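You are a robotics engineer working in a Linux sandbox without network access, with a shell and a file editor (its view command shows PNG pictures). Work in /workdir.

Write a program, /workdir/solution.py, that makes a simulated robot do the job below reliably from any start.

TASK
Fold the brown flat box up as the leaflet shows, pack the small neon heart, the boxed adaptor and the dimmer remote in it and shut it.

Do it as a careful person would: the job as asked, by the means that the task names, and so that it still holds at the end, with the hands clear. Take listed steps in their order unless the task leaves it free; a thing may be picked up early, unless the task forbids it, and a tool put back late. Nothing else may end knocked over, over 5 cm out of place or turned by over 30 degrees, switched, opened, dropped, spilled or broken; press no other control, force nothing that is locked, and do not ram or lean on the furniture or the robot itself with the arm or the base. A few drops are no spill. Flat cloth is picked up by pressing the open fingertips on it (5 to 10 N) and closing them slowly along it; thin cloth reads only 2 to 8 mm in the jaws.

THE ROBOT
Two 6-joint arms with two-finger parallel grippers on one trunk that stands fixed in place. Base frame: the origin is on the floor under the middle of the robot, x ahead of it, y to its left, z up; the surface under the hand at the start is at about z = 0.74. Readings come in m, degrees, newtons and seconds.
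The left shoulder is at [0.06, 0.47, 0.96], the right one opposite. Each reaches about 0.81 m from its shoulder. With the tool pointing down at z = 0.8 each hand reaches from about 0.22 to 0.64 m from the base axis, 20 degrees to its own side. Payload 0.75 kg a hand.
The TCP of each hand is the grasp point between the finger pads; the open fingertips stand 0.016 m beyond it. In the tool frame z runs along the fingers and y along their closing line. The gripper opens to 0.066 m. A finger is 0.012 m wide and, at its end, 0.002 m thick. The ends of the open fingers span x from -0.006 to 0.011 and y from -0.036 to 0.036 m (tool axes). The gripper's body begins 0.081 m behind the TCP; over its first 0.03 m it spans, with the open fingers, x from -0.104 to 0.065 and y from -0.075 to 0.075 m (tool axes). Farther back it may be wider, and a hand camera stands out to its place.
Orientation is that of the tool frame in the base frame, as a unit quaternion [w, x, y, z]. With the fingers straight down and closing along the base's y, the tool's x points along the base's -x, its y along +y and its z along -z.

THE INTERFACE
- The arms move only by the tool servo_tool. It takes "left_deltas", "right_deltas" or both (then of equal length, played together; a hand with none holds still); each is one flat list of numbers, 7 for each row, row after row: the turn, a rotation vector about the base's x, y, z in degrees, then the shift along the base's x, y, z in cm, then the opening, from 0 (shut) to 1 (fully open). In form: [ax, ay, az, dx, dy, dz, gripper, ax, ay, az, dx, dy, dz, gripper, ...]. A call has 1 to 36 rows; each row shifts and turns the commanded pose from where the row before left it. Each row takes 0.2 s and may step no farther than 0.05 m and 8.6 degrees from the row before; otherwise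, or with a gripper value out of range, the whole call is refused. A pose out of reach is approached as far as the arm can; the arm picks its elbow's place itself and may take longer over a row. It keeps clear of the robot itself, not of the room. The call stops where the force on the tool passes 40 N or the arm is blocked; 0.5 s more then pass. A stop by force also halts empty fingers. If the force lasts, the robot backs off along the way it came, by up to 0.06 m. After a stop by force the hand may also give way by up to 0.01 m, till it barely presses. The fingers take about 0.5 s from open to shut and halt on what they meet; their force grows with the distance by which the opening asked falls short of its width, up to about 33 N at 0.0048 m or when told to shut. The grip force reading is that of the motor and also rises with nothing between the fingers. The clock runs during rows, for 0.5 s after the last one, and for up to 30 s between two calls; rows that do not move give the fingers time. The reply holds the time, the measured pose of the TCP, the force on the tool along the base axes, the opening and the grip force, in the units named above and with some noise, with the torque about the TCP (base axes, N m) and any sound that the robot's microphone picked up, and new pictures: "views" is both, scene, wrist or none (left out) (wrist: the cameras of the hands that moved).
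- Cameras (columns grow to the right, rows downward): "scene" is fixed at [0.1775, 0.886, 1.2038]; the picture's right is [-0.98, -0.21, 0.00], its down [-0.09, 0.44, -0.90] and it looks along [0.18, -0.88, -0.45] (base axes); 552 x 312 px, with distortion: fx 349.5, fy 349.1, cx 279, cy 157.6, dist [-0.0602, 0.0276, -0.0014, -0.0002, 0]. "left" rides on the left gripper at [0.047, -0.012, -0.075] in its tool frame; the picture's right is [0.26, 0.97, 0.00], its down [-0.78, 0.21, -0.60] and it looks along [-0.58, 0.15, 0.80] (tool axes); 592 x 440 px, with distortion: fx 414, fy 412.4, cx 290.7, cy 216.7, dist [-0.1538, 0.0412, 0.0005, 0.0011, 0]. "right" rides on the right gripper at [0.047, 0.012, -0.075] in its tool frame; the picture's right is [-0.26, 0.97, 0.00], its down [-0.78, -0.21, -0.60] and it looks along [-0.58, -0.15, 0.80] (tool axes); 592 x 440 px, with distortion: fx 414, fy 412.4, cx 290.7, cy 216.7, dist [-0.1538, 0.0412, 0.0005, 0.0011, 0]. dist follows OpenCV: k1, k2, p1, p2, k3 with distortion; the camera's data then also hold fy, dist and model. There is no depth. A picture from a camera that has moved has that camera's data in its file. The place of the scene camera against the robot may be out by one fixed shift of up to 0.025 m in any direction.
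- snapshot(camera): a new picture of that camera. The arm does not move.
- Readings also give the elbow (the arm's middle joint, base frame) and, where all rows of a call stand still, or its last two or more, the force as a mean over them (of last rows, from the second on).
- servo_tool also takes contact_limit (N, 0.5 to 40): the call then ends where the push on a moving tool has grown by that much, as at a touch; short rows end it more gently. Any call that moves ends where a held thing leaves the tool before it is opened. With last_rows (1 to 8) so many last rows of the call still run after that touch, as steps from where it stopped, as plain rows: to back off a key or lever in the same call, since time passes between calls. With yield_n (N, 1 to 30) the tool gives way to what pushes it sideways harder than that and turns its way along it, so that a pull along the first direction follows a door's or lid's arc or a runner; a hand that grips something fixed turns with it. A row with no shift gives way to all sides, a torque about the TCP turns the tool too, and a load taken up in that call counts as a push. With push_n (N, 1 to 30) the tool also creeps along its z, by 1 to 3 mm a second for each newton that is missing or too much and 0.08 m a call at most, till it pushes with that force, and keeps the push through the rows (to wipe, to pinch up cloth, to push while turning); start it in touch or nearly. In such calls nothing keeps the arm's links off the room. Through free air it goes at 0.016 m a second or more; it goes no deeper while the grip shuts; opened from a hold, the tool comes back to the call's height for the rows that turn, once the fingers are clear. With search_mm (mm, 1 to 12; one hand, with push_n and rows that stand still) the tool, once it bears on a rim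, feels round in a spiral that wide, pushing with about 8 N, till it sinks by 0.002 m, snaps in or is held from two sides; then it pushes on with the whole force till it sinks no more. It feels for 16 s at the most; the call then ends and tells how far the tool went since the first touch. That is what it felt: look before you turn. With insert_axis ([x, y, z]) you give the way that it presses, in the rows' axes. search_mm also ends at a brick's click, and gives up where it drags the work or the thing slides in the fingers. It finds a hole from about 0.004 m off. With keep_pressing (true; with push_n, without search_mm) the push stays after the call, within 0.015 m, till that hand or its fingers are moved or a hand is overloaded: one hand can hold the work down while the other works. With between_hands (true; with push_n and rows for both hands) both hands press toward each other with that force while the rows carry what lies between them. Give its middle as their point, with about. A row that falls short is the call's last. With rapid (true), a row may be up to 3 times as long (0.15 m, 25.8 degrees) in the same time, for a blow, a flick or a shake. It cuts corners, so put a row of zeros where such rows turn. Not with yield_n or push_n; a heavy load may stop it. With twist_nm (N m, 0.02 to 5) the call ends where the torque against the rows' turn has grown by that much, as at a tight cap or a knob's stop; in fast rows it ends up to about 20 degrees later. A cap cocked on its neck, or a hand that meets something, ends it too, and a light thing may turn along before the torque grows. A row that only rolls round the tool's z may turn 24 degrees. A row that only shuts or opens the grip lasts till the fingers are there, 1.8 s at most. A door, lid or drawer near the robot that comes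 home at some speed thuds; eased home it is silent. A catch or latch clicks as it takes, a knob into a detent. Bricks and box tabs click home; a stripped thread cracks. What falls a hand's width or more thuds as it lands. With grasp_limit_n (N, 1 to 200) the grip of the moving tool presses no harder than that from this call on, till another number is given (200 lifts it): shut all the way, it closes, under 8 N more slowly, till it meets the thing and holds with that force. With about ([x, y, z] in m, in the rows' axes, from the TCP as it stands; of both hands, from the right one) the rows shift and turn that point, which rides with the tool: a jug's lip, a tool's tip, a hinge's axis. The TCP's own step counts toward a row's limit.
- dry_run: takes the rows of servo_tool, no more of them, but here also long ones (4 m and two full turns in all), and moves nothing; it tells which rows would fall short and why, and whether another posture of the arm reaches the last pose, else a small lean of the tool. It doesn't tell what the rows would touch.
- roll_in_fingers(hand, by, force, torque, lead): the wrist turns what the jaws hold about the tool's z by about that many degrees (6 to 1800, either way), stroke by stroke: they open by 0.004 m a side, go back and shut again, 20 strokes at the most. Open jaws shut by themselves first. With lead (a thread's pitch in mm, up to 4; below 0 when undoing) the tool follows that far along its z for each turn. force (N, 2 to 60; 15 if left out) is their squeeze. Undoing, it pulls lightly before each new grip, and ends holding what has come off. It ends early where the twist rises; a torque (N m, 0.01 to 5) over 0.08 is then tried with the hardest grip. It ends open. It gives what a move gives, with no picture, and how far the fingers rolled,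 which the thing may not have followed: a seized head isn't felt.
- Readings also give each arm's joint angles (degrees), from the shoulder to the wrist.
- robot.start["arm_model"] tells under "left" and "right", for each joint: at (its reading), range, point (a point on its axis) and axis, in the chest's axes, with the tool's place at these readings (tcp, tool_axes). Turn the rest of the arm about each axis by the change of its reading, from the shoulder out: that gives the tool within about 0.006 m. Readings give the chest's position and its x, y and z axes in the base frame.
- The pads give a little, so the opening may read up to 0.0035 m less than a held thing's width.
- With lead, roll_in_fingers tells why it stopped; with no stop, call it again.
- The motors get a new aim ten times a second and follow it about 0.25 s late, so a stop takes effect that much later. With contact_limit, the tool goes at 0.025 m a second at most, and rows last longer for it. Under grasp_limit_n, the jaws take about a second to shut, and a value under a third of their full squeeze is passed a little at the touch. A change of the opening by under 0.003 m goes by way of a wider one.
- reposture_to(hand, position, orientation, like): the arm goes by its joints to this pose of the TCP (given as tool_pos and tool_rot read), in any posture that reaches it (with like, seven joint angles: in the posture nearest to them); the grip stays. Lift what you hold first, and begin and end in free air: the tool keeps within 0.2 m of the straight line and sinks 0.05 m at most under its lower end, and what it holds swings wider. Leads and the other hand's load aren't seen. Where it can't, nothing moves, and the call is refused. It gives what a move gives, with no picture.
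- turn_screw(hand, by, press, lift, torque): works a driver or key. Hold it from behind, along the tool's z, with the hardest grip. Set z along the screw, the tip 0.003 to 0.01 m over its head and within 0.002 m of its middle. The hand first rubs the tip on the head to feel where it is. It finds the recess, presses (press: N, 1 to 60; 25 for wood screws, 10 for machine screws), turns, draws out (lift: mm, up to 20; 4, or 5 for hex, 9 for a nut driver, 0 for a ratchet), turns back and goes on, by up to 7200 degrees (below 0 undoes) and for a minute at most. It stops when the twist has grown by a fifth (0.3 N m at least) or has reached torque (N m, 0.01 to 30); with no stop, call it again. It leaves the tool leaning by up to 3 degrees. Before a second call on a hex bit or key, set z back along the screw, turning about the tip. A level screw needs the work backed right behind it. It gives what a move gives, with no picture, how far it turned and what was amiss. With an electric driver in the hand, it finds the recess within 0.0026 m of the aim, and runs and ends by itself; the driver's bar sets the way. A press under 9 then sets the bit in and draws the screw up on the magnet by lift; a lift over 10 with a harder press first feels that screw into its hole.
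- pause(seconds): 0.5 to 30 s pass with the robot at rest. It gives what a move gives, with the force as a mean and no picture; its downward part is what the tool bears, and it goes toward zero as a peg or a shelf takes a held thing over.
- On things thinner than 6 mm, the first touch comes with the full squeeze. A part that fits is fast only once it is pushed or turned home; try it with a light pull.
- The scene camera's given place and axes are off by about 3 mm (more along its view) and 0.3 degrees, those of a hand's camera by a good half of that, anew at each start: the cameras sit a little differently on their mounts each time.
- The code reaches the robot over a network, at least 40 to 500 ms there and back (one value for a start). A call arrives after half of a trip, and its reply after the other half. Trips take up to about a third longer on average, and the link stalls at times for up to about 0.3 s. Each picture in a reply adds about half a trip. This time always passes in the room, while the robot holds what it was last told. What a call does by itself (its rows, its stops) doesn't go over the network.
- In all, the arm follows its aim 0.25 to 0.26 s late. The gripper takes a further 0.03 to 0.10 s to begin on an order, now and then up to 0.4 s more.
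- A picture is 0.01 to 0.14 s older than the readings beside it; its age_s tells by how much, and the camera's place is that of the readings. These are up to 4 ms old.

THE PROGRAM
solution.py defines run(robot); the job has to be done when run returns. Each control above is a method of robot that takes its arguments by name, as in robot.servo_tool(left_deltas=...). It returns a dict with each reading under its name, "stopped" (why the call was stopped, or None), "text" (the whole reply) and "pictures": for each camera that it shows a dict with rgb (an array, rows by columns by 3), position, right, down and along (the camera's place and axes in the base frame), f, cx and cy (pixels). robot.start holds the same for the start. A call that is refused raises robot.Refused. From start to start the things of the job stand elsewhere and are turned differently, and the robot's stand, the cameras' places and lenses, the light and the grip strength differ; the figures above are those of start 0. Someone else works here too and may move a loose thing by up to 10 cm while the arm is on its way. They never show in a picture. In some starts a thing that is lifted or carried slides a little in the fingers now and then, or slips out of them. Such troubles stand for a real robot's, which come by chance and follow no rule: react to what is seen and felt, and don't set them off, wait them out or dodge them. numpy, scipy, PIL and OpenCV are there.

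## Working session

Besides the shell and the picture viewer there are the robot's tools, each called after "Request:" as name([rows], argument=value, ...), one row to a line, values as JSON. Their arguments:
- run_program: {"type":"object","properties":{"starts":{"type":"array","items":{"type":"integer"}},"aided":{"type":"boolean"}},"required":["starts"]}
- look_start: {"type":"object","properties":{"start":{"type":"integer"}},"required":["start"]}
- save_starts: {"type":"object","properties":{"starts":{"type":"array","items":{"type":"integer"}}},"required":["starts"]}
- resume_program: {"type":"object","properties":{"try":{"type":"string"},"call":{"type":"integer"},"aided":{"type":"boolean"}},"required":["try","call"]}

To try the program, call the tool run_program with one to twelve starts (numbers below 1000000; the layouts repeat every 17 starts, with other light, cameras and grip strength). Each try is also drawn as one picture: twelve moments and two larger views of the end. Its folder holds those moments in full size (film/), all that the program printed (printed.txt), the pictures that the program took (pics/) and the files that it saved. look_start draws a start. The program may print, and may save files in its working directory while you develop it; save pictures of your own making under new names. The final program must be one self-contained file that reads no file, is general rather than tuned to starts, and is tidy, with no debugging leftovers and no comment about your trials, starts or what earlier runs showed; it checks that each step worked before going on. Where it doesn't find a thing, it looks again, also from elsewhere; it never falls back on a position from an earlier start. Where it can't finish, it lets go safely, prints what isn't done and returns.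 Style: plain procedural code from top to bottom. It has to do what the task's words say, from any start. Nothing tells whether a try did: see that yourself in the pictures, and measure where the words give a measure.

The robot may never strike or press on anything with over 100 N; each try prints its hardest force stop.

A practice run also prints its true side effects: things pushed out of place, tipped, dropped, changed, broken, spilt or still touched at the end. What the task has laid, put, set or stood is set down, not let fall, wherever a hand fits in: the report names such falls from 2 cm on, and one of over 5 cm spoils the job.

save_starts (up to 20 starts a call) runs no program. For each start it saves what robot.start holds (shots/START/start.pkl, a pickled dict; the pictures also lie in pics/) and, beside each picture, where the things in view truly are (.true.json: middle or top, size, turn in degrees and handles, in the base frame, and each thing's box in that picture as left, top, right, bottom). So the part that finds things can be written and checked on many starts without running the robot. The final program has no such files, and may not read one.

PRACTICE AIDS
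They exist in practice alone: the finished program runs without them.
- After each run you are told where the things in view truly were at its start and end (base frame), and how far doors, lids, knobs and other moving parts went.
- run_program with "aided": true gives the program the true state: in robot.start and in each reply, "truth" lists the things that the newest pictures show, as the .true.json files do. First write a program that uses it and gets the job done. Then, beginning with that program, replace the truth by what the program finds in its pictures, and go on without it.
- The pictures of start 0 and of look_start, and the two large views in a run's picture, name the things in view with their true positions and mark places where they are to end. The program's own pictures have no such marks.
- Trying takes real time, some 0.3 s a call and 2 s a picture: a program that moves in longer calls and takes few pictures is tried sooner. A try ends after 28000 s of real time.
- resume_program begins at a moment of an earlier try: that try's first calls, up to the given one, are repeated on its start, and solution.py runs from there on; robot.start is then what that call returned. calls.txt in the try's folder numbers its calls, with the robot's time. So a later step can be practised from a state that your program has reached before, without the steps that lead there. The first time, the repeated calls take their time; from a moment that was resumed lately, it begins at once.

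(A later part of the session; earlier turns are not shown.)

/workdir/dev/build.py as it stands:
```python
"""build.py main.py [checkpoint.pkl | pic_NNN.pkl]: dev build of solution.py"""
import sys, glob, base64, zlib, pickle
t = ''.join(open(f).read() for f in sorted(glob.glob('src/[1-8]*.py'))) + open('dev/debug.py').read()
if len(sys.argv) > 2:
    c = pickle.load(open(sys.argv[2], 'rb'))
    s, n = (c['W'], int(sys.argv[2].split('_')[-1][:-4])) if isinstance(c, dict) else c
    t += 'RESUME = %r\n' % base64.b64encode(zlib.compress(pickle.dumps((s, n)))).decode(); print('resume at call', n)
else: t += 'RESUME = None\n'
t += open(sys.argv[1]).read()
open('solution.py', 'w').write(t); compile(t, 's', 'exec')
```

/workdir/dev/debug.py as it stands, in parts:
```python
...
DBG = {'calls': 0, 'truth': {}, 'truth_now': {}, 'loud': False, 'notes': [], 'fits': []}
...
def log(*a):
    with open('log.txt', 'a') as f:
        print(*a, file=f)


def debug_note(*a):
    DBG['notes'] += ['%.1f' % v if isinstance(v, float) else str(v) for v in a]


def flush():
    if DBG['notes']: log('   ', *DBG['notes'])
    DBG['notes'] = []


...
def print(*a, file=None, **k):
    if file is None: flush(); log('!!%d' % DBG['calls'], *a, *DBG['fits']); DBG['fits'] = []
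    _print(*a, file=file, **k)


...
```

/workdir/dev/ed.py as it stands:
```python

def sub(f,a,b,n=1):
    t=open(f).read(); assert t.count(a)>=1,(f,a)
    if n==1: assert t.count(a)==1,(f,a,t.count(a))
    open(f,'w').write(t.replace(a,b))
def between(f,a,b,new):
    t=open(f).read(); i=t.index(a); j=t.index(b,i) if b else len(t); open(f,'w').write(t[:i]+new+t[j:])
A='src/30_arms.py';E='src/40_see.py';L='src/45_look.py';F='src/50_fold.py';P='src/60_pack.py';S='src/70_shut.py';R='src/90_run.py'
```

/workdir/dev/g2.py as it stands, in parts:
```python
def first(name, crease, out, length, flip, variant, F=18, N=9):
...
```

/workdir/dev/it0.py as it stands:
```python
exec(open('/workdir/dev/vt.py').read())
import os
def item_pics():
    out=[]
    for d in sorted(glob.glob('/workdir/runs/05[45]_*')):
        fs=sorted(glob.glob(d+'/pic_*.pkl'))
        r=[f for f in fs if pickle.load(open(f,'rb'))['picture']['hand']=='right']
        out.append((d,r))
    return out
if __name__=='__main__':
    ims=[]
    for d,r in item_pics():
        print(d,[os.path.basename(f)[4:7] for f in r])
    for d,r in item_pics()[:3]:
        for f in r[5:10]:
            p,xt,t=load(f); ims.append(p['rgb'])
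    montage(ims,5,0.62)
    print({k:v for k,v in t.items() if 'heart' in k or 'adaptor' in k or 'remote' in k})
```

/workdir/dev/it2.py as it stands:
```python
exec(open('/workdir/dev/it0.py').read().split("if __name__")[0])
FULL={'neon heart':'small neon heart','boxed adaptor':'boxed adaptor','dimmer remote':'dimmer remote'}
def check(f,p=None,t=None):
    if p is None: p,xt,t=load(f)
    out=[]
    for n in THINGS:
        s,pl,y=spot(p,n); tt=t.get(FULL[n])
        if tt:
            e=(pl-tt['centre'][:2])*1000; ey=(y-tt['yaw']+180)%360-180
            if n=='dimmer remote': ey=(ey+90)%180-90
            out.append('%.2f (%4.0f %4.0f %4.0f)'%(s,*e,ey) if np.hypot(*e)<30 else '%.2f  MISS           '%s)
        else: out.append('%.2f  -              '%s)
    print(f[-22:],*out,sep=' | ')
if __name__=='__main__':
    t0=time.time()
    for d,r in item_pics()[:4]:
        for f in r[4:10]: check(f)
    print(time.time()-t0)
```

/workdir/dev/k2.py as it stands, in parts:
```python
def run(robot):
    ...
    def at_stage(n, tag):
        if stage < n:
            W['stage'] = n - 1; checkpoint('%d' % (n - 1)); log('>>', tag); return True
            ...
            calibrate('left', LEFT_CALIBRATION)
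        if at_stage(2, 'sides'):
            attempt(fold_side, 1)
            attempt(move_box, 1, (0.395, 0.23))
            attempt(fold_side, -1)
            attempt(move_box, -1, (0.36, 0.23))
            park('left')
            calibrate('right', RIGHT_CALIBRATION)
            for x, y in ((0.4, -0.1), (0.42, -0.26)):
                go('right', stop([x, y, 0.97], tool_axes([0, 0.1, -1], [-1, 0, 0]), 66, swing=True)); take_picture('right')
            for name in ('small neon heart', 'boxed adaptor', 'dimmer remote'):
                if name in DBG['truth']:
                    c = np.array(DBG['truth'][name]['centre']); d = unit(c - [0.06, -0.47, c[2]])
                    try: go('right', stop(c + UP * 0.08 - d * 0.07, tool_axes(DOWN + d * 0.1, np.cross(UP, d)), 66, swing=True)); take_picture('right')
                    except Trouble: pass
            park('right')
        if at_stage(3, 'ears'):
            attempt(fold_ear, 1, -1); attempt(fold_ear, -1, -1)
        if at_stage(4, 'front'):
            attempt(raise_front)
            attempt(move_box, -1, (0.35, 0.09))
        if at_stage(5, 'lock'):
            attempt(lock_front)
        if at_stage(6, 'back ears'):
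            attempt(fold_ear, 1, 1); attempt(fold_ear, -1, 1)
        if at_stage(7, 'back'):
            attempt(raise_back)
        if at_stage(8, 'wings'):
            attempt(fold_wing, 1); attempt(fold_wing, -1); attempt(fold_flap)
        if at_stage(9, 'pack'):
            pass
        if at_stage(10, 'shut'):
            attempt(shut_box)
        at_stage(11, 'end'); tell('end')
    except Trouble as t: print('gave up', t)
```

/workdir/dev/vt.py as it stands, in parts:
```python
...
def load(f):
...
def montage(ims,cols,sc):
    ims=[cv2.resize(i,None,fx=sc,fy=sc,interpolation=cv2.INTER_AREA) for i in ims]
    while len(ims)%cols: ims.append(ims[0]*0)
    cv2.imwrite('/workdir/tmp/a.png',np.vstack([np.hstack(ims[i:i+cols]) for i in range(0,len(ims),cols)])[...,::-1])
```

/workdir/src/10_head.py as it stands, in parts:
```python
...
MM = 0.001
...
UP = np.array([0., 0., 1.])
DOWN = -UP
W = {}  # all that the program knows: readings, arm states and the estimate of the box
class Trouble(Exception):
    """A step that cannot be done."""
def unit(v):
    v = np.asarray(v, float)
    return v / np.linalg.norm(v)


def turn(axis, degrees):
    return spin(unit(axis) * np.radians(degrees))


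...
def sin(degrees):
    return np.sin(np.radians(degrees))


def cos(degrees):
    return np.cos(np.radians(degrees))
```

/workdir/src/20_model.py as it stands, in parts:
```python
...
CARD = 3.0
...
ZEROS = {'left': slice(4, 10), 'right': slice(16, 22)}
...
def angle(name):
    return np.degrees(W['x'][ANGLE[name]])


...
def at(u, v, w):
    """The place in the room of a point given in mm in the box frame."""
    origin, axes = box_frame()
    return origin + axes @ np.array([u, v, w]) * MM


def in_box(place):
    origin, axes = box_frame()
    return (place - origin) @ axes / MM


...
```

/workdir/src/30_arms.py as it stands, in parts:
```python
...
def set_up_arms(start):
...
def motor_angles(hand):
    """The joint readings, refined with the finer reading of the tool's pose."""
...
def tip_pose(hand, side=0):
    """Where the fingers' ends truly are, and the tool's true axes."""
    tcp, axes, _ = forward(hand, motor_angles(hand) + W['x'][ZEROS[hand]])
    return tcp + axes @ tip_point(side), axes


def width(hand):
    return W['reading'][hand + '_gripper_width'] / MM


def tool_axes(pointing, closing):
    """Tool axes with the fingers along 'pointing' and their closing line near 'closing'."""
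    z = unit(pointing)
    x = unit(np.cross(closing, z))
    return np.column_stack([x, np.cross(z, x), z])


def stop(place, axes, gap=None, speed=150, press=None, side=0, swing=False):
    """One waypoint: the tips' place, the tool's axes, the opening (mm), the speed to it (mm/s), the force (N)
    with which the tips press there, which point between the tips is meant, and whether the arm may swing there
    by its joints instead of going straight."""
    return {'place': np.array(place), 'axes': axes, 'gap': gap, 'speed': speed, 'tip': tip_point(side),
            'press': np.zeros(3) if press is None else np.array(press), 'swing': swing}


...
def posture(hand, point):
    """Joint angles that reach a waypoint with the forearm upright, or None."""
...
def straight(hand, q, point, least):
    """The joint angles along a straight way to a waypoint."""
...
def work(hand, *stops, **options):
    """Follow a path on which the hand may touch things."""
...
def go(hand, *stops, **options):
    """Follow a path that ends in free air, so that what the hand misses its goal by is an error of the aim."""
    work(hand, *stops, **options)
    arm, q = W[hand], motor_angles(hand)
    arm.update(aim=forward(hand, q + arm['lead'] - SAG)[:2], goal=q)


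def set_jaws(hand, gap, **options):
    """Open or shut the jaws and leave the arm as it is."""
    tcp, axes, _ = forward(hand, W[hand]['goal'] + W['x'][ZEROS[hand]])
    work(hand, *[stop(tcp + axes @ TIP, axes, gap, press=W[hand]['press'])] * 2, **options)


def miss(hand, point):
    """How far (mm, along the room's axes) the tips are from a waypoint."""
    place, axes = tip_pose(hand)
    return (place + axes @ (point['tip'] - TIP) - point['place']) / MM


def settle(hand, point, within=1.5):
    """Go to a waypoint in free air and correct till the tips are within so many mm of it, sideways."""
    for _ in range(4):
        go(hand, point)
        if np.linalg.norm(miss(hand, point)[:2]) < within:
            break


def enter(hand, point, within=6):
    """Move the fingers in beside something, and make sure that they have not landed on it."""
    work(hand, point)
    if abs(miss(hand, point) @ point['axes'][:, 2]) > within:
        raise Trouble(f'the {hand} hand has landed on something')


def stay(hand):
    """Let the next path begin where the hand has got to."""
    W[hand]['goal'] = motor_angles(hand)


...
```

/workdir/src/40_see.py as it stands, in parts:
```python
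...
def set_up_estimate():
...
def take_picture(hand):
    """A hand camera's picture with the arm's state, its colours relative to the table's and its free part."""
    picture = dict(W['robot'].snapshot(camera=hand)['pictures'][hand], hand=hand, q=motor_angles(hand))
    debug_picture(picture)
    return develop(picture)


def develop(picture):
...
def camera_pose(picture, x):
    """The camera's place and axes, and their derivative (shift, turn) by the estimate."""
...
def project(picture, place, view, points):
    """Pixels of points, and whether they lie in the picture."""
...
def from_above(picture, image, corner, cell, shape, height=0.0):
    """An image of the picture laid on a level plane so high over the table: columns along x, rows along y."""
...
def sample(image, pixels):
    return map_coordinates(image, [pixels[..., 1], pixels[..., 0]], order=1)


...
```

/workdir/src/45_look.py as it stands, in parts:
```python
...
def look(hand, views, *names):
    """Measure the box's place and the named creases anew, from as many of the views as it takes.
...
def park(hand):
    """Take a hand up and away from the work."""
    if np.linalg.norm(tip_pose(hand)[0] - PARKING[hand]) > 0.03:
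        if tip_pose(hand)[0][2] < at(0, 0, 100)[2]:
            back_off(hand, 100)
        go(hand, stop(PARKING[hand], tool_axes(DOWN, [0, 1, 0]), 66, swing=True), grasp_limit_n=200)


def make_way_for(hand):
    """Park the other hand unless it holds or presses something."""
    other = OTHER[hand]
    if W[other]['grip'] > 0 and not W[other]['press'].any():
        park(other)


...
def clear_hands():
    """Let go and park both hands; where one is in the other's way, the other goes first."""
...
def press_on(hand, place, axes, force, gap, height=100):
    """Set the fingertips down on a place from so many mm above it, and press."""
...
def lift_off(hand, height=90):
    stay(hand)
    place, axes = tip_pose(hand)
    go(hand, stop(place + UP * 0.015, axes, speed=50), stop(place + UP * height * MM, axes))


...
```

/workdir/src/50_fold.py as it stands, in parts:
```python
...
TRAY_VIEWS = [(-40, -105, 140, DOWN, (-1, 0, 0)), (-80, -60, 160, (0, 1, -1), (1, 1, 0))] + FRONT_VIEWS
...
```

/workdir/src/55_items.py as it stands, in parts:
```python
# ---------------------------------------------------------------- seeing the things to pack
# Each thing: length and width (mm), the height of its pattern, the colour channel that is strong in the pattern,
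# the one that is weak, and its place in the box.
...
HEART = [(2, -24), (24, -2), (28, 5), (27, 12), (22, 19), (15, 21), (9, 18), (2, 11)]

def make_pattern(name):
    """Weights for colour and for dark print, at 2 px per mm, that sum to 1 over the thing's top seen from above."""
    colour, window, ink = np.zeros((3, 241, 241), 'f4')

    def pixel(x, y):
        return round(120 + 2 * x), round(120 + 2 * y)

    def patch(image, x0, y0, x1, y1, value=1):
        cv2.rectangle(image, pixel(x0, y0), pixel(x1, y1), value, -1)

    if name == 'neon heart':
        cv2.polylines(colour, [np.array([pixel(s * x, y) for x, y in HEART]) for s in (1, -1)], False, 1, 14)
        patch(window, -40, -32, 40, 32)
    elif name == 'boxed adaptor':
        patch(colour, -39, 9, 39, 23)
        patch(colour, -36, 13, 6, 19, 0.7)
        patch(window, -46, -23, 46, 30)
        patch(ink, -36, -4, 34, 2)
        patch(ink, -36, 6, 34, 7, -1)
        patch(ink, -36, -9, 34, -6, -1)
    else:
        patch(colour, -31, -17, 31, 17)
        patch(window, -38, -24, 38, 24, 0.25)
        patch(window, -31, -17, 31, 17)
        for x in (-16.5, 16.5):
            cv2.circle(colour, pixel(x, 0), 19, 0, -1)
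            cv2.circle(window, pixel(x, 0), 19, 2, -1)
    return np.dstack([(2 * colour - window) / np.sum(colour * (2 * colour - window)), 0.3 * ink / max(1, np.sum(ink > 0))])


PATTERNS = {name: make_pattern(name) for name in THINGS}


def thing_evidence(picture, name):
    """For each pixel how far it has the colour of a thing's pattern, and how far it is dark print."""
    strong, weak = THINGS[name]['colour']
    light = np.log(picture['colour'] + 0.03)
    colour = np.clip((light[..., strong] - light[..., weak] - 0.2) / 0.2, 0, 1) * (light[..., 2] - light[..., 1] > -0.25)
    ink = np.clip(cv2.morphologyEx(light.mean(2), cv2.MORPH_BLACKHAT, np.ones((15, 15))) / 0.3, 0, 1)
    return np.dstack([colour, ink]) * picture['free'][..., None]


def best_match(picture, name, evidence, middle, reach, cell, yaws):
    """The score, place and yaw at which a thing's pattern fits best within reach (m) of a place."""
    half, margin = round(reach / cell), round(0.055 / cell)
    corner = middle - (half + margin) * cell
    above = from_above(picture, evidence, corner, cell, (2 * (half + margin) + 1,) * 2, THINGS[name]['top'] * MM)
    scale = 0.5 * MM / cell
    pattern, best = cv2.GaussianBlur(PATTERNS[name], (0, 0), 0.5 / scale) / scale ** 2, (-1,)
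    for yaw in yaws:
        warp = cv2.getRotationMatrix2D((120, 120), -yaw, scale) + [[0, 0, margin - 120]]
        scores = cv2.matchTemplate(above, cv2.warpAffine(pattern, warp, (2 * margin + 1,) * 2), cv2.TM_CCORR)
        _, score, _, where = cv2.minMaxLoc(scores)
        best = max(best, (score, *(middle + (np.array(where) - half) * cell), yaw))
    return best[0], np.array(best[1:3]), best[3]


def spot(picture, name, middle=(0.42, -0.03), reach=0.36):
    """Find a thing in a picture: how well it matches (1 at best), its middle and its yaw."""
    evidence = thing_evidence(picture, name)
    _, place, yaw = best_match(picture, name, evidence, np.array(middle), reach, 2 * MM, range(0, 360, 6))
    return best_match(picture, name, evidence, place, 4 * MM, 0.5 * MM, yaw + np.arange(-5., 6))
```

```bash
cd /workdir; python3 - <<'E'
exec(open('dev/ed.py').read())
sub('src/55_items.py',"0.3 * ink / max(1, np.sum(ink > 0))])","0.3 * ink / max(1, int(np.sum(ink > 0)))])")
E
python3 dev/it2.py
```

```text
54_start13/pic_179.pkl | 0.05  MISS            | 0.19  MISS            | 0.00  MISS           
54_start13/pic_181.pkl | 0.33 (   3    0    1) | 0.23  MISS            | 0.19 (  12   21  -89)
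54_start13/pic_183.pkl | 0.59 (   2    3    0) | 1.11 (   3    1    0) | 0.63 (   2    4    0)
54_start13/pic_185.pkl | 0.63 (   1   -1    0) | 0.48  MISS            | 0.36 (  -1   -1    1)
54_start13/pic_187.pkl | 0.08 (   3    0    2) | 1.10 (   3   -1    0) | 0.71 (   4    1    0)
54_start13/pic_189.pkl | 0.25 (   2   -3   -2) | 0.49  MISS            | 0.77 (   3   -1    0)
054_start4/pic_170.pkl | 0.01  MISS            | 0.20  MISS            | 0.00  MISS           
054_start4/pic_172.pkl | 0.08  MISS            | 0.22  MISS            | 0.00  MISS           
054_start4/pic_174.pkl | 0.55 (   2   -4   -1) | 1.08 (   3   -4    0) | 0.52 (  13  -22   88)
054_start4/pic_176.pkl | 0.60 (   0   -5    0) | 0.23  MISS            | 0.03  MISS           
054_start4/pic_178.pkl | 0.09 (   2   -4    6) | 1.05 (   2   -4    0) | 0.26  MISS           
054_start4/pic_180.pkl | 0.02  MISS            | 0.65 (   7   14    0) | 0.82 (   2   -3   -1)
054_start7/pic_173.pkl | 0.06  MISS            | 0.24  MISS            | 0.00  MISS           
054_start7/pic_175.pkl | 0.36 (  -3    4   -1) | 1.02 (  -4    5    0) | 0.18  MISS           
054_start7/pic_177.pkl | 0.15 (  -6   -2  -84) | 1.10 (  -2    8    0) | 0.22  MISS           
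054_start7/pic_179.pkl | 0.64 (  -1    4    0) | 0.27  MISS            | 0.00  MISS           
054_start7/pic_181.pkl | 0.10 (  10   12  -39) | 1.04 (  -2    2    0) | 0.26  MISS           
054_start7/pic_183.pkl | 0.04  MISS            | 0.73 (  -3   14    0) | 0.77 (  -3    2   -1)
44.416234731674194
```

```bash
cd /workdir; cat > dev/it3.py <<'E'
exec(open('/workdir/dev/it2.py').read().split("if __name__")[0])
ims=[]
for d,r in item_pics()[:4]:
    for f,n in zip(r[7:10],THINGS):
        p,xt,t=load(f); s,pl,y=spot(p,n,t[FULL[n]]['centre'][:2],0.02)
        ab=from_above(p,thing_evidence(p,n),pl-0.06,0.0005,(241,241),THINGS[n]['top']*MM)
        ab=cv2.warpAffine(ab,cv2.getRotationMatrix2D((120,120),y,1),(241,241))
        K=PATTERNS[n][...,0]
        ims.append((np.dstack([ab[...,0],(K>0)*0.6,ab[...,1]])*255).astype('u1')[::-1][30:-30])
montage(ims,3,2)
E
python3 dev/it3.py
```

```text
Traceback (most recent call last):
  File "/workdir/dev/it3.py", line 1, in <module>
    exec(open('/workdir/dev/it2.py').read().split("if __name__")[0])
    ~~~~^^^^^^^^^^^^^^^^^^^^^^^^^^^^^^^^^^^^^^^^^^^^^^^^^^^^^^^^^^^^
  File "<string>", line 1
    exec(open('/workdir/dev/it0.py').read().split("
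                                                  ^
SyntaxError: unterminated string literal (detected at line 1)
```

View /workdir/tmp/a.png

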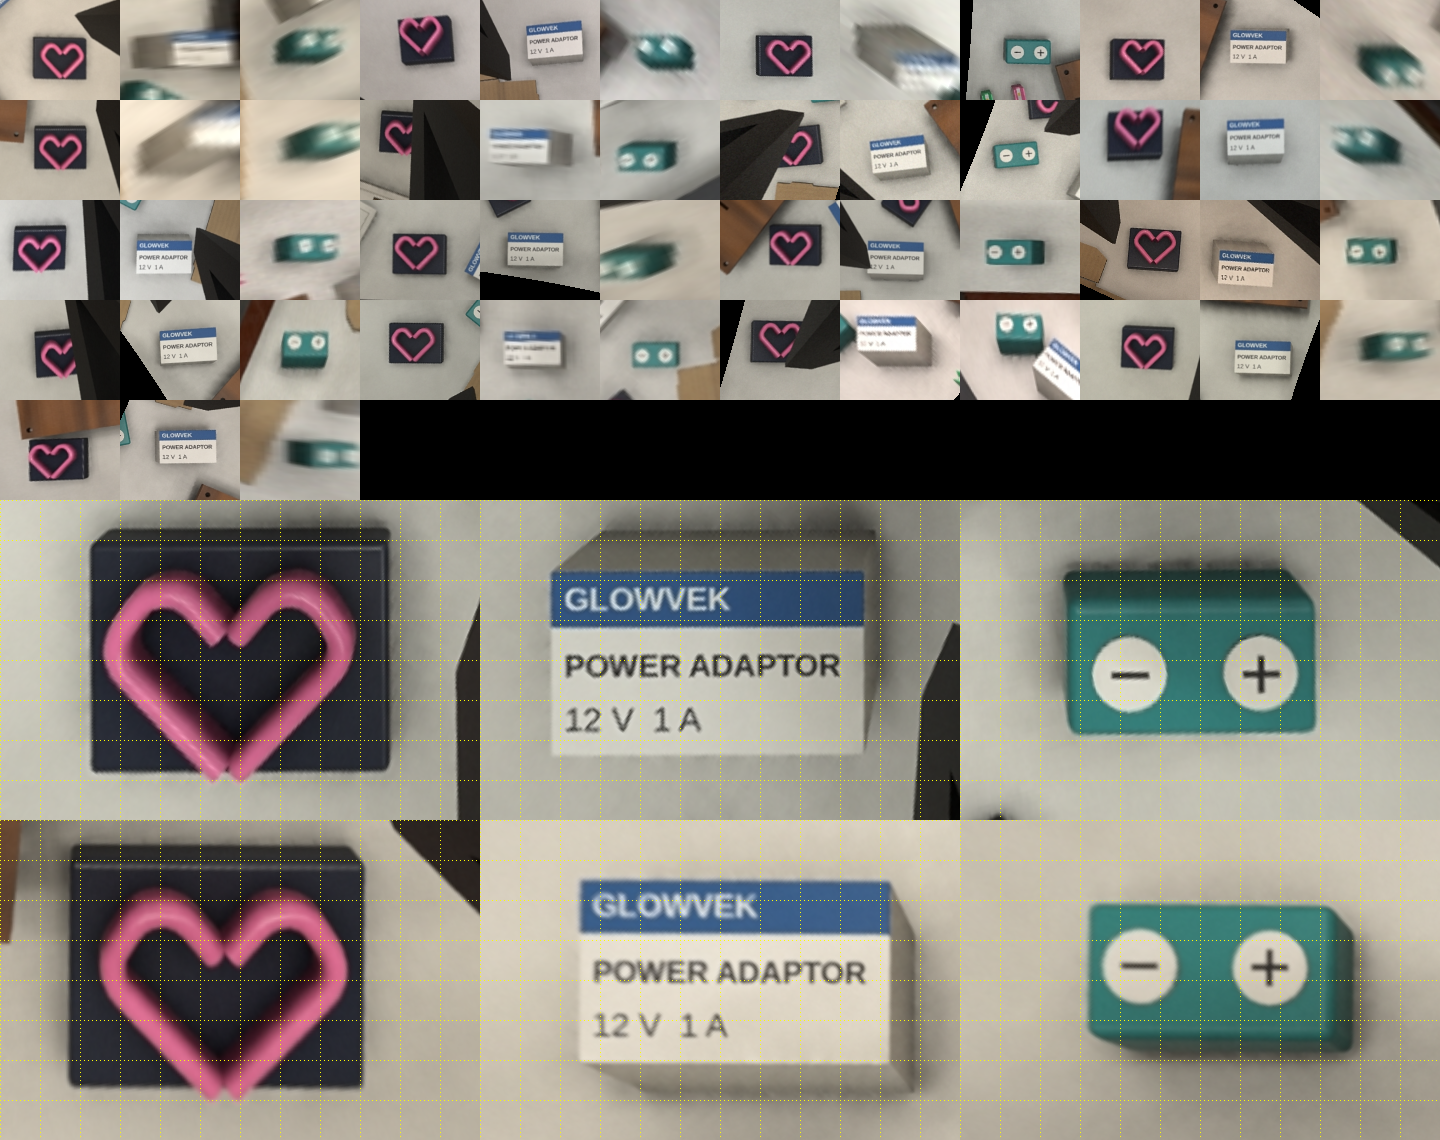

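```bash
cd /workdir; cat > dev/it.py <<'E'
exec(open('/workdir/dev/vt.py').read())
import os,json
FULL={'neon heart':'small neon heart','boxed adaptor':'boxed adaptor','dimmer remote':'dimmer remote'}
def item_pics():
    out=[]
    for d in sorted(glob.glob('/workdir/runs/05[45]_*')):
        r=[f for f in sorted(glob.glob(d+'/pic_*.pkl')) if pickle.load(open(f,'rb'))['picture']['hand']=='right']
        if r: out.append((d,r))
    return out
E
cat > dev/it3.py <<'E'
exec(open('/workdir/dev/it.py').read())
ims=[]
for d,r in item_pics()[:2]:
    for f,n in zip(r[7:10],THINGS):
        p,xt,t=load(f); s,pl,y=spot(p,n,t[FULL[n]]['centre'][:2],0.02)
        ab=from_above(p,thing_evidence(p,n),pl-0.06,0.0005,(241,241),THINGS[n]['top']*MM)
        ab=cv2.warpAffine(ab,cv2.getRotationMatrix2D((120,120),y,1),(241,241))
        K=PATTERNS[n][...,0]
        ims.append((np.dstack([ab[...,0],(K>0)*0.6,ab[...,1]])*255).astype('u1')[::-1][45:-45,25:-25])
montage(ims,3,1.6)
E
python3 dev/it3.py && echo ok
```

```text
ok
```

View /workdir/tmp/a.png

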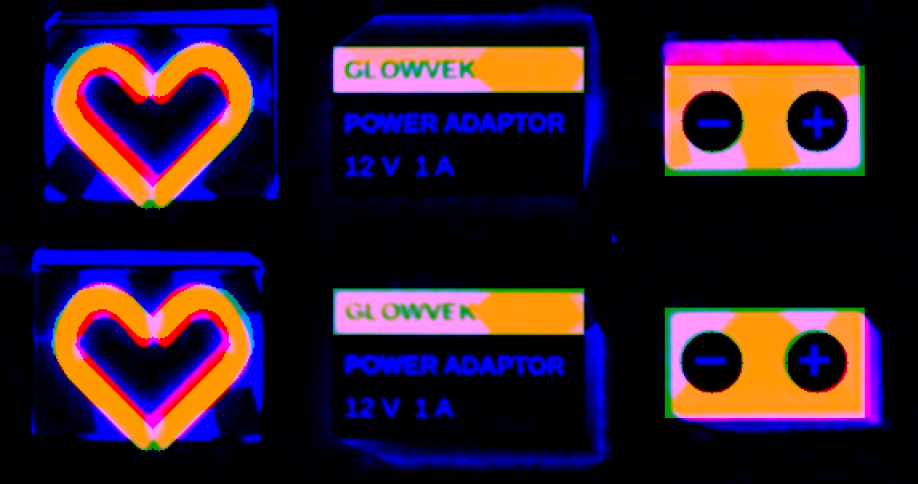

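```bash
cd /workdir; python3 - <<'E'
exec(open('dev/ed.py').read())
I='src/55_items.py'
between(I,'# Each thing:','HEART =','''# Each thing: its length, width and height (mm), the height and hue (degrees) of its pattern, its place in the box.

THINGS = {
    'neon heart': {'size': (75, 58, 10), 'top': 14, 'hue': -28, 'goal': (-8, 30)},
    'boxed adaptor': {'size': (78, 46, 24), 'top': 24, 'hue': -148, 'goal': (54, -10)},
    'dimmer remote': {'size': (62, 34, 14), 'top': 15, 'hue': 178, 'goal': (-61, -16)}}
''')
between(I,'def thing_evidence','def best_match','''def thing_evidence(picture, name):
    """For each pixel how far it has the colour of a thing's pattern, and how far it is dark print."""
    light = np.log(picture['colour'] + 0.12)
    colour = light @ np.exp(1j * np.radians(np.array([0, 120, 240]) - THINGS[name]['hue']))
    match = np.clip((np.abs(colour) - 0.24) / 0.16, 0, 1) * np.clip((22 - np.abs(np.angle(colour, deg=True))) / 6, 0, 1)
    ink = np.clip(cv2.morphologyEx(light.mean(2), cv2.MORPH_BLACKHAT, np.ones((15, 15))) / 0.2, 0, 1)
    return np.dstack([match, ink]) * picture['free'][..., None]


''')
sub(I,"patch(window, -46, -23, 46, 30)","patch(window, -52, -23, 52, 30)")
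sub(I,"    return np.dstack([(2 * colour - window) / np.sum(colour * (2 * colour - window)), 0.3 * ink / max(1, int(np.sum(ink > 0)))])",
"""    colour, share = (2 * colour - window) / np.sum(colour * (2 * colour - window)), 0.5 if ink.any() else 0
    return np.dstack([(1 - share) * colour, share * ink / max(1, int(np.sum(ink > 0)))])""")
between(I,'def spot(',None,'''def outline(name, place, yaw, height=0):
    """The corners of a thing, so many mm over the table."""
    corners = np.array([(1, 1, 0), (-1, 1, 0), (-1, -1, 0), (1, -1, 0)]) * THINGS[name]['size'] * MM / 2
    return np.r_[place[:2], W['x'][3] + height * MM] + corners @ turn(UP, yaw).T


def spot(picture, name, middle=(0.42, -0.03), reach=0.36):
    """The place on the table and the yaw of a thing that is wholly in a picture, or None."""
    evidence = thing_evidence(picture, name)
    _, place, yaw = best_match(picture, name, evidence, np.array(middle[:2]), reach, 2.5 * MM, range(0, 360, 6))
    score, place, yaw = best_match(picture, name, evidence, place, 4 * MM, 0.5 * MM, yaw + np.arange(-5., 6))
    pixels, seen = project(picture, *camera_pose(picture, W['x'])[:2], outline(name, place, yaw, THINGS[name]['top']))
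    whole = seen.all() and sample(picture['free'], pixels).sum() > 2
    debug_spot(name, score, whole, place, yaw)
    return (np.r_[place, W['x'][3]], yaw) if score > 0.5 and whole else None
''')
E
cat >> dev/it.py <<'E'
def debug_spot(name,score,whole,place,yaw): LAST.update(s=score,whole=whole,pl=place,y=yaw)
def check(f,p=None,t=None,far=30):
    if p is None: p,xt,t=load(f)
    out=[]
    for n in THINGS:
        spot(p,n); s,pl,y=LAST['s'],LAST['pl'],LAST['y']; tt=t.get(FULL[n]); w='W' if LAST['whole'] else ' '
        e=(pl-tt['centre'][:2])*1000 if tt else np.array([99,99])
        if np.hypot(*e)<far:
            ey=(y-tt['yaw']+180)%360-180
            if n=='dimmer remote': ey=(ey+90)%180-90
            out.append('%.2f%s%3.0f%3.0f%4.0f'%(s,w,*e,ey))
        else: out.append(('%.2f%s FALSE    '%(s,w)) if s>0.3 else ' '*15)
    if any(o.strip() for o in out): print(f[-16:],*out,sep='|')
E
cat > dev/it2.py <<'E'
exec(open('/workdir/dev/it.py').read())
for d,r in item_pics()[:4]:
    for f in r[6:10]: check(f)
for k in range(17):
    st=pickle.load(open('shots/%d/start.pkl'%k,'rb'))
    T={t['name']:t for f in glob.glob('shots/%d/pics/*.true.json'%k) for t in json.load(open(f))['things']}
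    W.clear(); W.update(reading=st); set_up_estimate(); set_up_arms(st)
    p=develop(dict(st['pictures']['right'],hand='right',q=motor_angles('right'))); check('start %2d'%k,p,T,45)
    hues=[]
    for n in THINGS:
        light=np.log(p['colour']+0.12); c=light@np.exp(1j*np.radians(np.array([0,120,240])-THINGS[n]['hue']))
        spot(p,n)
        if LAST['s']>0.4:
            m=from_above(p,np.dstack([c.real,c.imag]),LAST['pl']-0.03,0.001,(60,60),0.015); z=m[...,0]+1j*m[...,1]; z=z[(abs(z)>0.3)&(abs(np.angle(z))<0.8)]
            hues.append('%s %.0f %.2f'%(n[:4],np.median(np.angle(z,deg=True)),np.median(abs(z))))
    print('      ',*hues)
E
python3 dev/it2.py
```

```text
rt13/pic_183.pkl|0.65W  2  3   1|0.78W  3  1   0|0.61W  2  3   0
rt13/pic_185.pkl|0.67W  1 -1  -1|0.44W FALSE    |0.36  -1 -1   0
rt13/pic_187.pkl|0.33W  4 -1   0|0.75W  3 -1   0|0.72W  4  1   0
rt13/pic_189.pkl|0.32   3 -3  -3|0.37W FALSE    |0.78W  3 -1   0
art4/pic_174.pkl|0.59W  2 -4   1|0.77W  3 -4   0|0.50W 13-22  87
art4/pic_176.pkl|0.66W  0 -5   0|0.42W FALSE    |               
art4/pic_178.pkl|0.26   2 -5   3|0.73W  2 -5   0|               
art4/pic_180.pkl|               |0.50W  6  9   0|0.82W  2 -3  -1
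art7/pic_177.pkl|0.17W -7 -2 -82|0.79W -2  8   0|               
art7/pic_179.pkl|0.72W -1  4   0|0.47W FALSE    |               
art7/pic_181.pkl|0.08  16 13-131|0.73W -2  2   0|               
art7/pic_183.pkl|               |0.55W -2  6   0|0.78W -4  2   0
rt13/pic_166.pkl|0.65W  2  2   1|0.78W  3  1   0|0.57W  2  3   1
rt13/pic_168.pkl|0.67W  3 -1  -1|0.44W FALSE    |0.53   1  0  -1
rt13/pic_170.pkl|0.35W  4  0  -1|0.75W  4  0   0|0.72W  4  2   0
rt13/pic_172.pkl|0.35W  4 -2  -1|0.38W FALSE    |0.79W  4 -0   0
start  0|0.69W 14 -6   0|0.71  12 -5   0|               
       neon -6 0.42 boxe 2 0.45
start  1|0.53W 20-14   4|0.75W 14-21   5|0.83W 19-27   3
       neon -5 0.42 boxe 1 0.47 dimm 5 0.42
start  2|0.65W 15 -6   0|0.60  11 -4   1|0.83W 11 -5  -1
       neon -5 0.42 boxe 1 0.48 dimm 4 0.43
start  3|0.59W -2 -8   0|0.77W -4 -5  -1|               
       neon -6 0.42 boxe 1 0.51
start  4|0.65W  4  1   0|0.75W  2  0   0|               
       neon -6 0.44 boxe 1 0.50
start  5|0.28  -6-23  -1|0.74  -8-14  -3|               
       boxe 1 0.49
start  6|0.20 -13 -4  10|0.71W -2  5   7|0.77W -4 -7   5
       boxe 1 0.46 dimm 4 0.45
start  7|0.44W 35  8   3|0.74W 19  9   2|0.68W 13  7   1
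       neon -5 0.43 boxe 1 0.43 dimm 5 0.38
start  8|0.58W 15-26   0|0.72W 11-25   0|0.71W 10-19  -2
       neon -6 0.43 boxe 1 0.47 dimm 6 0.38
start  9|0.69W  6  5   0|0.72W  3  7  -1|               
       neon -5 0.43 boxe 2 0.46
start 10|0.54W-11  7  -2|0.71W -8  9  -1|               
       neon -6 0.42 boxe 1 0.47
start 11|0.65W 12-18  -5|0.80W 12-30  -4|0.44   4-10  -6
       neon -5 0.44 boxe -0 0.50 dimm 5 0.36
start 12|0.24  15  6  -2|0.75W 14 -3   4|               
       boxe 1 0.49
start 13|0.70W  6-13  -1|0.52  22-17  -1|0.66   5-11   0
       neon -5 0.42 boxe 1 0.47 dimm 5 0.38
start 14|0.44   1 16   0|0.33  FALSE    |               
       neon -5 0.42
start 15|0.63W -1  5  -3|0.73W -4  8  -1|               
       neon -5 0.43 boxe 1 0.51
start 16|0.55W 19  9   1|0.77W  9  7   1|0.29   8  5   0
       neon -5 0.43 boxe 1 0.49
```

```bash
cd /workdir; python3 - <<'E'
exec(open('dev/ed.py').read())
I='src/55_items.py'
sub(I,"'hue': -28","'hue': -33"); sub(I,"'hue': -148","'hue': -147"); sub(I,"'hue': 178","'hue': 183")
sub(I,"+ 0.12)","+ 0.08)"); sub(I,"- 0.24) / 0.16","- 0.24) / 0.12")
between(I,'def make_pattern','PATTERNS =','''def make_pattern(name):
    """Weights for colour and for dark print, at 2 px per mm, that sum to 1 over the thing's top seen from above."""
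    colour, ink = np.zeros((2, 241, 241), 'f4')

    def pixel(x, y):
        return round(120 + 2 * x), round(120 + 2 * y)

    def patch(image, x0, y0, x1, y1, weight):
        cv2.rectangle(image, pixel(x0, y0), pixel(x1, y1), weight, -1)

    if name == 'neon heart':
        patch(colour, -40, -32, 40, 32, -0.5)
        cv2.polylines(colour, [np.array([pixel(s * x, y) for x, y in HEART]) for s in (1, -1)], False, 1, 15)
    elif name == 'boxed adaptor':
        patch(colour, -52, -23, 52, 30, -1)
        patch(colour, -39, 9, 39, 23, 1)
        patch(colour, -36, 13, 6, 19, 0.5)
        patch(ink, -36, -9, 34, 7, -0.4)
        patch(ink, -36, -4, 34, 2, 1)
    else:
        patch(colour, -38, -24, 38, 24, -0.25)
        patch(colour, -31, -17, 31, 17, 1)
        for x in (-16.5, 16.5):
            cv2.circle(colour, pixel(x, 0), 19, -2, -1)
    share = 0.3 if ink.any() else 0
    return np.dstack([(1 - share) * colour / colour[colour > 0].sum(), share * ink / max(1, ink[ink > 0].sum())])


''')
E
python3 - <<'E'
t=open('/workdir/dev/it2.py').read(); open('/workdir/dev/it2.py','w').write(t[:t.index('    hues=[]')])
E
python3 dev/it2.py | cut -c5- | paste - - 
```

```text
/pic_183.pkl|0.80W  2  3   1|0.79W  3  1   0|0.63W  2  3   0	/pic_185.pkl|0.79W  1 -1  -1|               |0.36  -1 -1   1
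/pic_187.pkl|0.67W  4 -1  -1|0.78W  3 -1   0|0.71W  4  1   0	/pic_189.pkl|0.45   3 -3  -4|0.27   3 -3   0|0.77W  3 -1   0
/pic_174.pkl|0.78W  2 -3   1|0.77W  3 -4   0|0.51W 13-22  87	/pic_176.pkl|0.80W  0 -5   1|               |               
/pic_178.pkl|0.46   2 -5   2|0.75W  2 -4   0|               	/pic_180.pkl|               |0.46W  7  9   0|0.83W  2 -3  -1
/pic_177.pkl|               |0.78W -2  8   0|               	/pic_179.pkl|0.84W -1  4   0|               |               
/pic_181.pkl|0.08   3 11-129|0.74W -2  2   0|               	/pic_183.pkl|               |0.51W -2  6   0|0.78W -3  2  -1
/pic_166.pkl|0.80W  2  2   1|0.79W  3  1   0|0.59W  2  3   1	/pic_168.pkl|0.81W  3 -1  -1|               |0.54   1  1  -1
/pic_170.pkl|0.68W  4  0  -1|0.78W  4  0   0|0.71W  5  2   1	/pic_172.pkl|0.52W  5 -2  -1|0.29  25 -9   0|0.78W  4 -0   0
t  0|0.83W 14 -6   0|0.71  12 -5   0|               	t  1|0.77W 21-14   4|0.75W 14-22   5|0.87W 19-27   3
t  2|0.83W 15 -6   0|0.62  11 -4   0|0.86W 11 -5  -1	t  3|0.79W -2 -8  -2|0.77W -4 -5  -1|               
t  4|0.83W  4  1   0|0.75W  2  0   0|               	t  5|0.35  -6-24  -1|0.75  -8-13  -3|               
t  6|0.20 -13 -4  10|0.70W -2  5   7|0.80W -4 -7   5	t  7|0.76W 35  8   2|0.73W 19  8   2|0.80W 13  7   1
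t  8|0.79W 15-26   0|0.72W 11-25   0|0.83W 10-19  -2	t  9|0.81W  6  5   0|0.72W  3  7  -1|               
t 10|0.74W-11  7  -2|0.70W -8  8  -1|               	t 11|0.74W 12-18  -4|0.80W 12-30  -4|0.55   4-10  -6
t 12|0.32  15  6  -2|0.75W 14 -3   4|               	t 13|0.80W  6-13  -1|0.51  22-17  -1|0.75   5-10   0
t 14|0.49   1 16   0|               |               	t 15|0.80W -1  5  -3|0.73W -4  8  -1|               
t 16|0.80W 19  9   1|0.77W  9  7   1|0.33   8  5   0	
```

```bash
cd /workdir; sed -i 's/score > 0.5 and whole/score > 0.55 and whole/' src/55_items.py
cat > dev/cov.py <<'E'
exec(open('/workdir/dev/it.py').read())
p,xt,t=load('runs/064_start5/pic_390.pkl'); W['x'][ZEROS['right']]=0
G=np.array([(x,y) for x in np.arange(.22,.69,.02) for y in np.arange(-.38,.17,.02) if np.hypot(x-.06,y+.47)<.76 and not (y>-.02 and x<.48)])
C=[]
for x in (.26,.32,.38,.44,.5,.56):
  for y in (-.42,-.36,-.3,-.24,-.18,-.12,-.06):
    for h in (0,30,60,90,120):
        pt=stop([x,y,1.0],tool_axes(DOWN,[-sin(h),cos(h),0])); q=posture('right',pt)
        if q is None or q[2]<0.6: continue
        pl,v,_=camera_pose(dict(p,q=q),W['x']); ok=np.ones(len(G),bool)
        for a in range(0,360,45):
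            px,seen=project(p,pl,v,np.c_[G+.048*np.array([cos(a),sin(a)]),np.full(len(G),.755)])
            ok&=seen&(sample(p['free'],px)>0)
        ok&=np.linalg.norm(G-pl[:2],axis=1)<.33
        C.append(((x,y,h),ok))
wt=np.where((G[:,1]<-0.02)&(G[:,1]>-.3)&(G[:,0]>.25)&(G[:,0]<.62),3.,1.); left=wt.copy()
for k in range(8):
    c=max(C,key=lambda c:left[c[1]].sum()); left[c[1]]*=0.02; print(c[0],'%.2f'%((left<.5)*wt).sum().__truediv__(wt.sum()))
E
python3 dev/cov.py
```

```text
(0.44, -0.36, 120) 0.33
(0.44, -0.24, 60) 0.59
(0.26, -0.36, 90) 0.72
(0.5, -0.3, 120) 0.81
(0.44, -0.36, 30) 0.87
(0.26, -0.3, 90) 0.91
(0.26, -0.42, 90) 0.94
(0.5, -0.18, 90) 0.97
```

```bash
cd /workdir; sed -i 's/stop(\[x,y,1.0\]/stop([x,y,1.07]/; s/<.33$/<.38/' dev/cov.py; python3 dev/cov.py
```

```text
(0.44, -0.36, 120) 0.49
(0.44, -0.24, 60) 0.74
(0.26, -0.36, 90) 0.89
(0.26, -0.42, 90) 0.94
(0.38, -0.18, 60) 0.97
(0.5, -0.42, 60) 0.99
(0.26, -0.12, 0) 0.99
(0.32, -0.42, 120) 1.00
```

```bash
cd /workdir; cat > src/60_pack.py <<'E'


# ---------------------------------------------------------------- packing

SEARCH_VIEWS = [(0.44, -0.36, 120), (0.44, -0.24, 60), (0.26, -0.36, 90), (0.38, -0.18, 60), (0.34, -0.14, 90),
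                (0.26, -0.42, 90), (0.5, -0.42, 60), (0.26, -0.12, 0), (0.32, -0.42, 120)]  # x, y and heading
HAND_CORNERS = np.array([(65, 0, -98), (-104, 0, -98), (0, 75, -98), (0, -75, -98)]) * MM  # from the fingers' ends
PLATFORM = (0.187, 0.86)  # the hand has to keep ahead of the robot's platform, or above it
TABLE_CORNER, TABLE_CELL, TABLE_SHAPE = np.array([0.1, -0.5]), 0.003, (250, 250)


def slanted(heading, tilt, roll=1):
    """Tool axes with level jaws and the fingers tilted towards a heading; with roll 1 the camera is underneath."""
    ahead = np.array([cos(heading), sin(heading), 0])
    return tool_axes(ahead * sin(tilt) + DOWN * cos(tilt), roll * np.cross(UP, ahead))


def bearing(place):
    x, y, _ = place - W['right']['points'][0]
    return np.degrees(np.arctan2(y, x))


def viewpoint(place, axes, distance, **options):
    """A waypoint from which the right camera sees a place between the fingers."""
    return stop(place + axes @ [0.03, 0, -distance * MM], axes, 66, **options)


def can_follow(stops):
    """Whether the right hand can follow a path from a view of its start, with some reach to spare."""
    stops = [viewpoint(stops[0]['place'], stops[0]['axes'], 75), *stops]
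    corners = np.vstack([point['place'] + HAND_CORNERS @ point['axes'].T for point in stops])
    q = posture('right', stops[0])
    if q is None or np.any((corners[:, 0] < PLATFORM[0]) & (corners[:, 2] < PLATFORM[1])):
        return False
    try:
        for point in stops:
            q = straight('right', q, point, 1)[-1]
            if q[2] < np.radians(30) or np.abs(q[3]) > 1.7 or np.abs(q[5]) > 2.95:
                return False
    except Trouble:
        return False
    return True


def search_pictures():
    make_way_for('right')
    for x, y, heading in SEARCH_VIEWS:
        go('right', stop([x, y, 1.07], slanted(heading, 0), 66, swing=True), grasp_limit_n=200)
        yield take_picture('right')


def find_thing(name):
    for picture in search_pictures():
        seen = spot(picture, name)
        if seen:
            return seen
    raise Trouble(f'the {name} cannot be found')


def look_closely(name, place, yaw, axes, distance=60):
    """Measure a thing's place and yaw from just above it, with the hand turned as it will work on it."""
    top = place + UP * THINGS[name]['top'] * MM
    go('right', viewpoint(top, axes, distance + 70, swing=True), viewpoint(top, axes, distance))
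    seen = spot(take_picture('right'), name, place, 0.04)
    if not seen or np.linalg.norm(seen[0] - place) > 0.025 or abs(sin(seen[1] - yaw)) > 0.3:
        raise Trouble(f'the {name} is not where it was')
    return seen[0], (seen[1] - yaw + 90) % 180 - 90


def lies_inside(name, place, yaw):
    """Whether a thing lies in the box, clear of where the lid's wings and flap go."""
    u, v, _ = in_box(outline(name, place, yaw)).T
    return np.abs(u).max() < 88 and v.min() > -62 and v.max() < 80


def grips(place, yaw, tilts):
    """The headings, tilts and rolls with which the jaws would lie across a thing, the best first."""
    ahead = bearing(place) + (yaw - bearing(place) + 90) % 180 - 90
    return [(heading, tilt, roll) for roll in (1, -1) for heading in (ahead, ahead + 180) for tilt in tilts]


def way_in(name, place, heading, tilt, roll):
    """The path that takes a thing over the front wall to its place in the box, or None."""
    goal, turned = at(*THINGS[name]['goal'], CARD), (np.degrees(W['x'][2]) + 270 - heading) % 360 - 180
    for degrees in (turned, turned - np.copysign(360, turned)):
        path = [stop(place + (goal - place) * t + UP * height * MM, slanted(heading + degrees * t, tilt, roll))
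                for t, height in ((0, 0), (0, 72), (0.25, 72), (0.5, 72), (0.75, 72), (1, 70), (1, 0))]
        if can_follow(path):
            return path
    return None


def grip_for_packing(name, place, yaw):
    return next((grip for grip in grips(place, yaw, (25, 31)) if way_in(name, place, *grip)), None)


def holds(name):
    debug_note('jaws', width('right'))
    if not -6 < width('right') - THINGS[name]['size'][1] < 3:
        raise Trouble(f'the {name} is not in the hand')


def grasp(name, place, axes):
    _, breadth, height = THINGS[name]['size']
    settle('right', stop(place + UP * (height + 16) * MM, axes, min(66, breadth + 16), speed=80), 1.2)
    enter('right', stop(place + UP * MM, axes, speed=40), within=6.5)
    set_jaws('right', 0, grasp_limit_n=24)
    holds(name)


def let_go():
    stay('right')
    place, axes = tip_pose('right')
    set_jaws('right', min(66, width('right') + 9), grasp_limit_n=200)
    go('right', stop(place + UP * 0.025, axes, speed=60), stop(place + UP * 0.085, axes))


def put_in(name, place, yaw, grip):
    heading, tilt, roll = grip
    place, turned = look_closely(name, place, yaw, slanted(*grip))
    path = way_in(name, place, heading + turned, tilt, roll)
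    if not path:
        raise Trouble(f'the {name} is out of reach')
    goal, axes = path[-1]['place'], path[-1]['axes']
    grasp(name, place, path[0]['axes'])
    go('right', *path[1:-1])
    holds(name)
    work('right', stop(goal + UP * 0.03, axes, speed=80), stop(goal, axes, speed=40))
    if miss('right', path[-1])[2] > 30:
        go('right', *path[-2:0:-1])
        work('right', dict(path[0], speed=50))
    debug_note('down', miss('right', path[-1]), width('right'))
    let_go()
    place, turned = look_closely(name, goal, np.degrees(W['x'][2]) + 90, axes, 110)
    if not lies_inside(name, place, np.degrees(W['x'][2]) + 90 + turned):
        raise Trouble(f'the {name} does not lie well in the box')


def free_shifts(name, place, yaw):
    """Ways to slide a thing, sorted by how little else lies on them or beside the thing at their ends."""
    bare = np.zeros(TABLE_SHAPE, 'f4')
    for _, picture in zip(range(5), search_pictures()):
        colour = picture['colour']
        plain = (colour.min(2) > 0.45) & (colour.max(2) < 1.18 * colour.min(2)) & (picture['free'] > 0)
        bare = np.maximum(bare, from_above(picture, cv2.erode(plain.astype('u1'), np.ones((7, 7))),
                                           TABLE_CORNER, TABLE_CELL, TABLE_SHAPE))

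    def covered(*shapes):
        mask = np.zeros(TABLE_SHAPE, 'f4')
        for corners in shapes:
            cells = np.round((corners[:, :2] - TABLE_CORNER) / TABLE_CELL).astype('i4')
            cv2.fillConvexPoly(mask, cv2.convexHull(cells), 1)
        return mask

    corners = outline(name, place, yaw)
    fingers = place + np.array([(15, 58, 0), (-15, 58, 0), (-15, -58, 0), (15, -58, 0)]) * MM @ turn(UP, yaw).T
    clutter = (1 - bare) * (1 - cv2.dilate(covered(corners), np.ones((7, 7))))
    shifts = [np.array([cos(a), sin(a), 0]) * far * MM for a in range(0, 360, 15) for far in range(40, 221, 20)]
    return sorted(shifts, key=lambda shift: np.sum(clutter * covered(np.vstack([corners, corners + shift]), fingers + shift))
                  + 400 * np.linalg.norm(shift))


def slide(name, place, yaw, shifts):
    """Slide a thing by the first of some shifts that the hand can make, with closed fingertips on its middle."""
    height = UP * THINGS[name]['size'][2] * MM
    for shift in shifts:
        for heading, tilt in [(yaw + 90, 0), (yaw - 90, 0)] + [(bearing(place), tilt) for tilt in (12, 24, 34, 42, -20)]:
            axes = slanted(heading, tilt)
            if can_follow([stop(place + height, axes), stop(place + height + shift, axes)]):
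                begin = press_on('right', look_closely(name, place, yaw, axes)[0] + height, axes, 7, 2, height=35)
                debug_note('slide', shift / MM, tilt, (begin - place) / MM)
                work('right', stop(begin + shift, axes, speed=50, press=DOWN * 8 + 2 * unit(shift)))
                lift_off('right', height=70)
                return
    raise Trouble(f'the {name} cannot be reached')


def pack(name):
    """Lay a thing in the box. Where the jaws cannot take it as it lies, slide it to a better place first."""
    failures = 0
    for _ in range(9):
        try:
            look('right', TRAY_VIEWS)
            place, yaw = find_thing(name)
            if lies_inside(name, place, yaw):
                return
            grip = grip_for_packing(name, place, yaw)
            if np.all(np.abs(in_box(place)[:2]) < 85):
                slide(name, place, yaw, [(at(*THINGS[name]['goal'], 0) - place) * part for part in (1, 0.6)])
            elif not grip or failures % 3 == 2:
                shifts = free_shifts(name, place, yaw)
                slide(name, place, yaw, (shift for shift in shifts if grip_for_packing(name, place + shift * 0.85, yaw)))
                failures = 0
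            else:
                return put_in(name, place, yaw, grip)
        except Trouble as trouble:
            print('Once more, because', trouble)
            failures += 1
            clear_hands()
    raise Trouble(f'the {name} is not packed')
E
cat >> dev/debug.py <<'E'


def debug_spot(name, score, whole, place, yaw):
    t = [v for k, v in DBG['truth_now'].items() if name in k]
    if score < 0.3: return
    s = 'S%d %s %.2f%s (%.3f %.3f %.0f)' % (DBG['calls'], name[-6:], score, 'W' if whole else '', *place, yaw)
    if t: s += ' e(%.0f %.0f %.0f)' % (*((place - t[0]['centre'][:2]) * 1000), (yaw - t[0]['yaw'] + 90) % 180 - 90)
    flush(); log(s)
E
python3 - <<'E'
exec(open('dev/ed.py').read())
sub('dev/k2.py',"            pass\n        if at_stage(10","            for name in THINGS: pack(name)\n        if at_stage(10")
between('dev/k2.py',"            for x, y in ((0.4","            park('right')","")
E
cat > dev/pk.py <<'E'
exec(open('/workdir/dev/it.py').read())
p,xt,t=load('runs/064_start5/pic_390.pkl'); W['x'][:3]=float(sys.argv[1]),float(sys.argv[2]),0
for k in range(17):
    T={t['name']:t for f in glob.glob('shots/%d/pics/*.true.json'%k) for t in json.load(open(f))['things']}
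    out=[]; t0=time.time()
    for n in THINGS:
        tt=T[FULL[n]]; pl=np.r_[tt['centre'][:2],0.74]; g=grip_for_packing(n,pl,tt['yaw'])
        out.append('%4.0f %d %2d'%((g[0]-bearing(pl)+180)%360-180,g[1],g[2]) if g else '   -      ')
    print(k,*out,'%.1f'%(time.time()-t0),sep=' | ')
E
python3 dev/pk.py 0.35 0.09 | paste - -
```

```text
0 |   18 25  1 |   53 25  1 |   17 25  1 | 0.1	1 |   20 25  1 |   41 25  1 |  -82 25  1 | 0.0
2 |  -22 25  1 |   86 25  1 |  -48 25  1 | 0.0	3 |  -67 25  1 |   81 25  1 |  -87 25  1 | 0.1
4 |   66 25  1 |   34 25  1 |   27 25  1 | 0.0	5 |    -       |   35 25  1 |  175 25 -1 | 0.5
6 |  -35 25  1 |   32 25  1 |  -31 25  1 | 0.0	7 |    -       |   50 25  1 |   79 25  1 | 0.3
8 |    -       |   59 25  1 |   34 25  1 | 0.4	9 |  -11 25  1 |   50 25  1 |   34 25  1 | 0.0
10 |  -75 25  1 |   40 25  1 |   45 25  1 | 0.0	11 |   53 25  1 |    -       |  105 25  1 | 0.3
12 |    -       |  -87 25  1 |  142 25  1 | 0.4	13 |  -71 25  1 |  114 25  1 |   60 25  1 | 0.1
14 |  -25 25  1 |   75 25  1 |  100 25  1 | 0.1	15 |    -       |  -43 25  1 |   35 25  1 | 0.4
16 |  -49 25  1 |  -32 25  1 |   58 25  1 | 0.0	
```

```bash
cd /workdir; python3 dev/build.py dev/k2.py runs/064_start5/ck_8.pkl
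```

```text
resume at call 382
```

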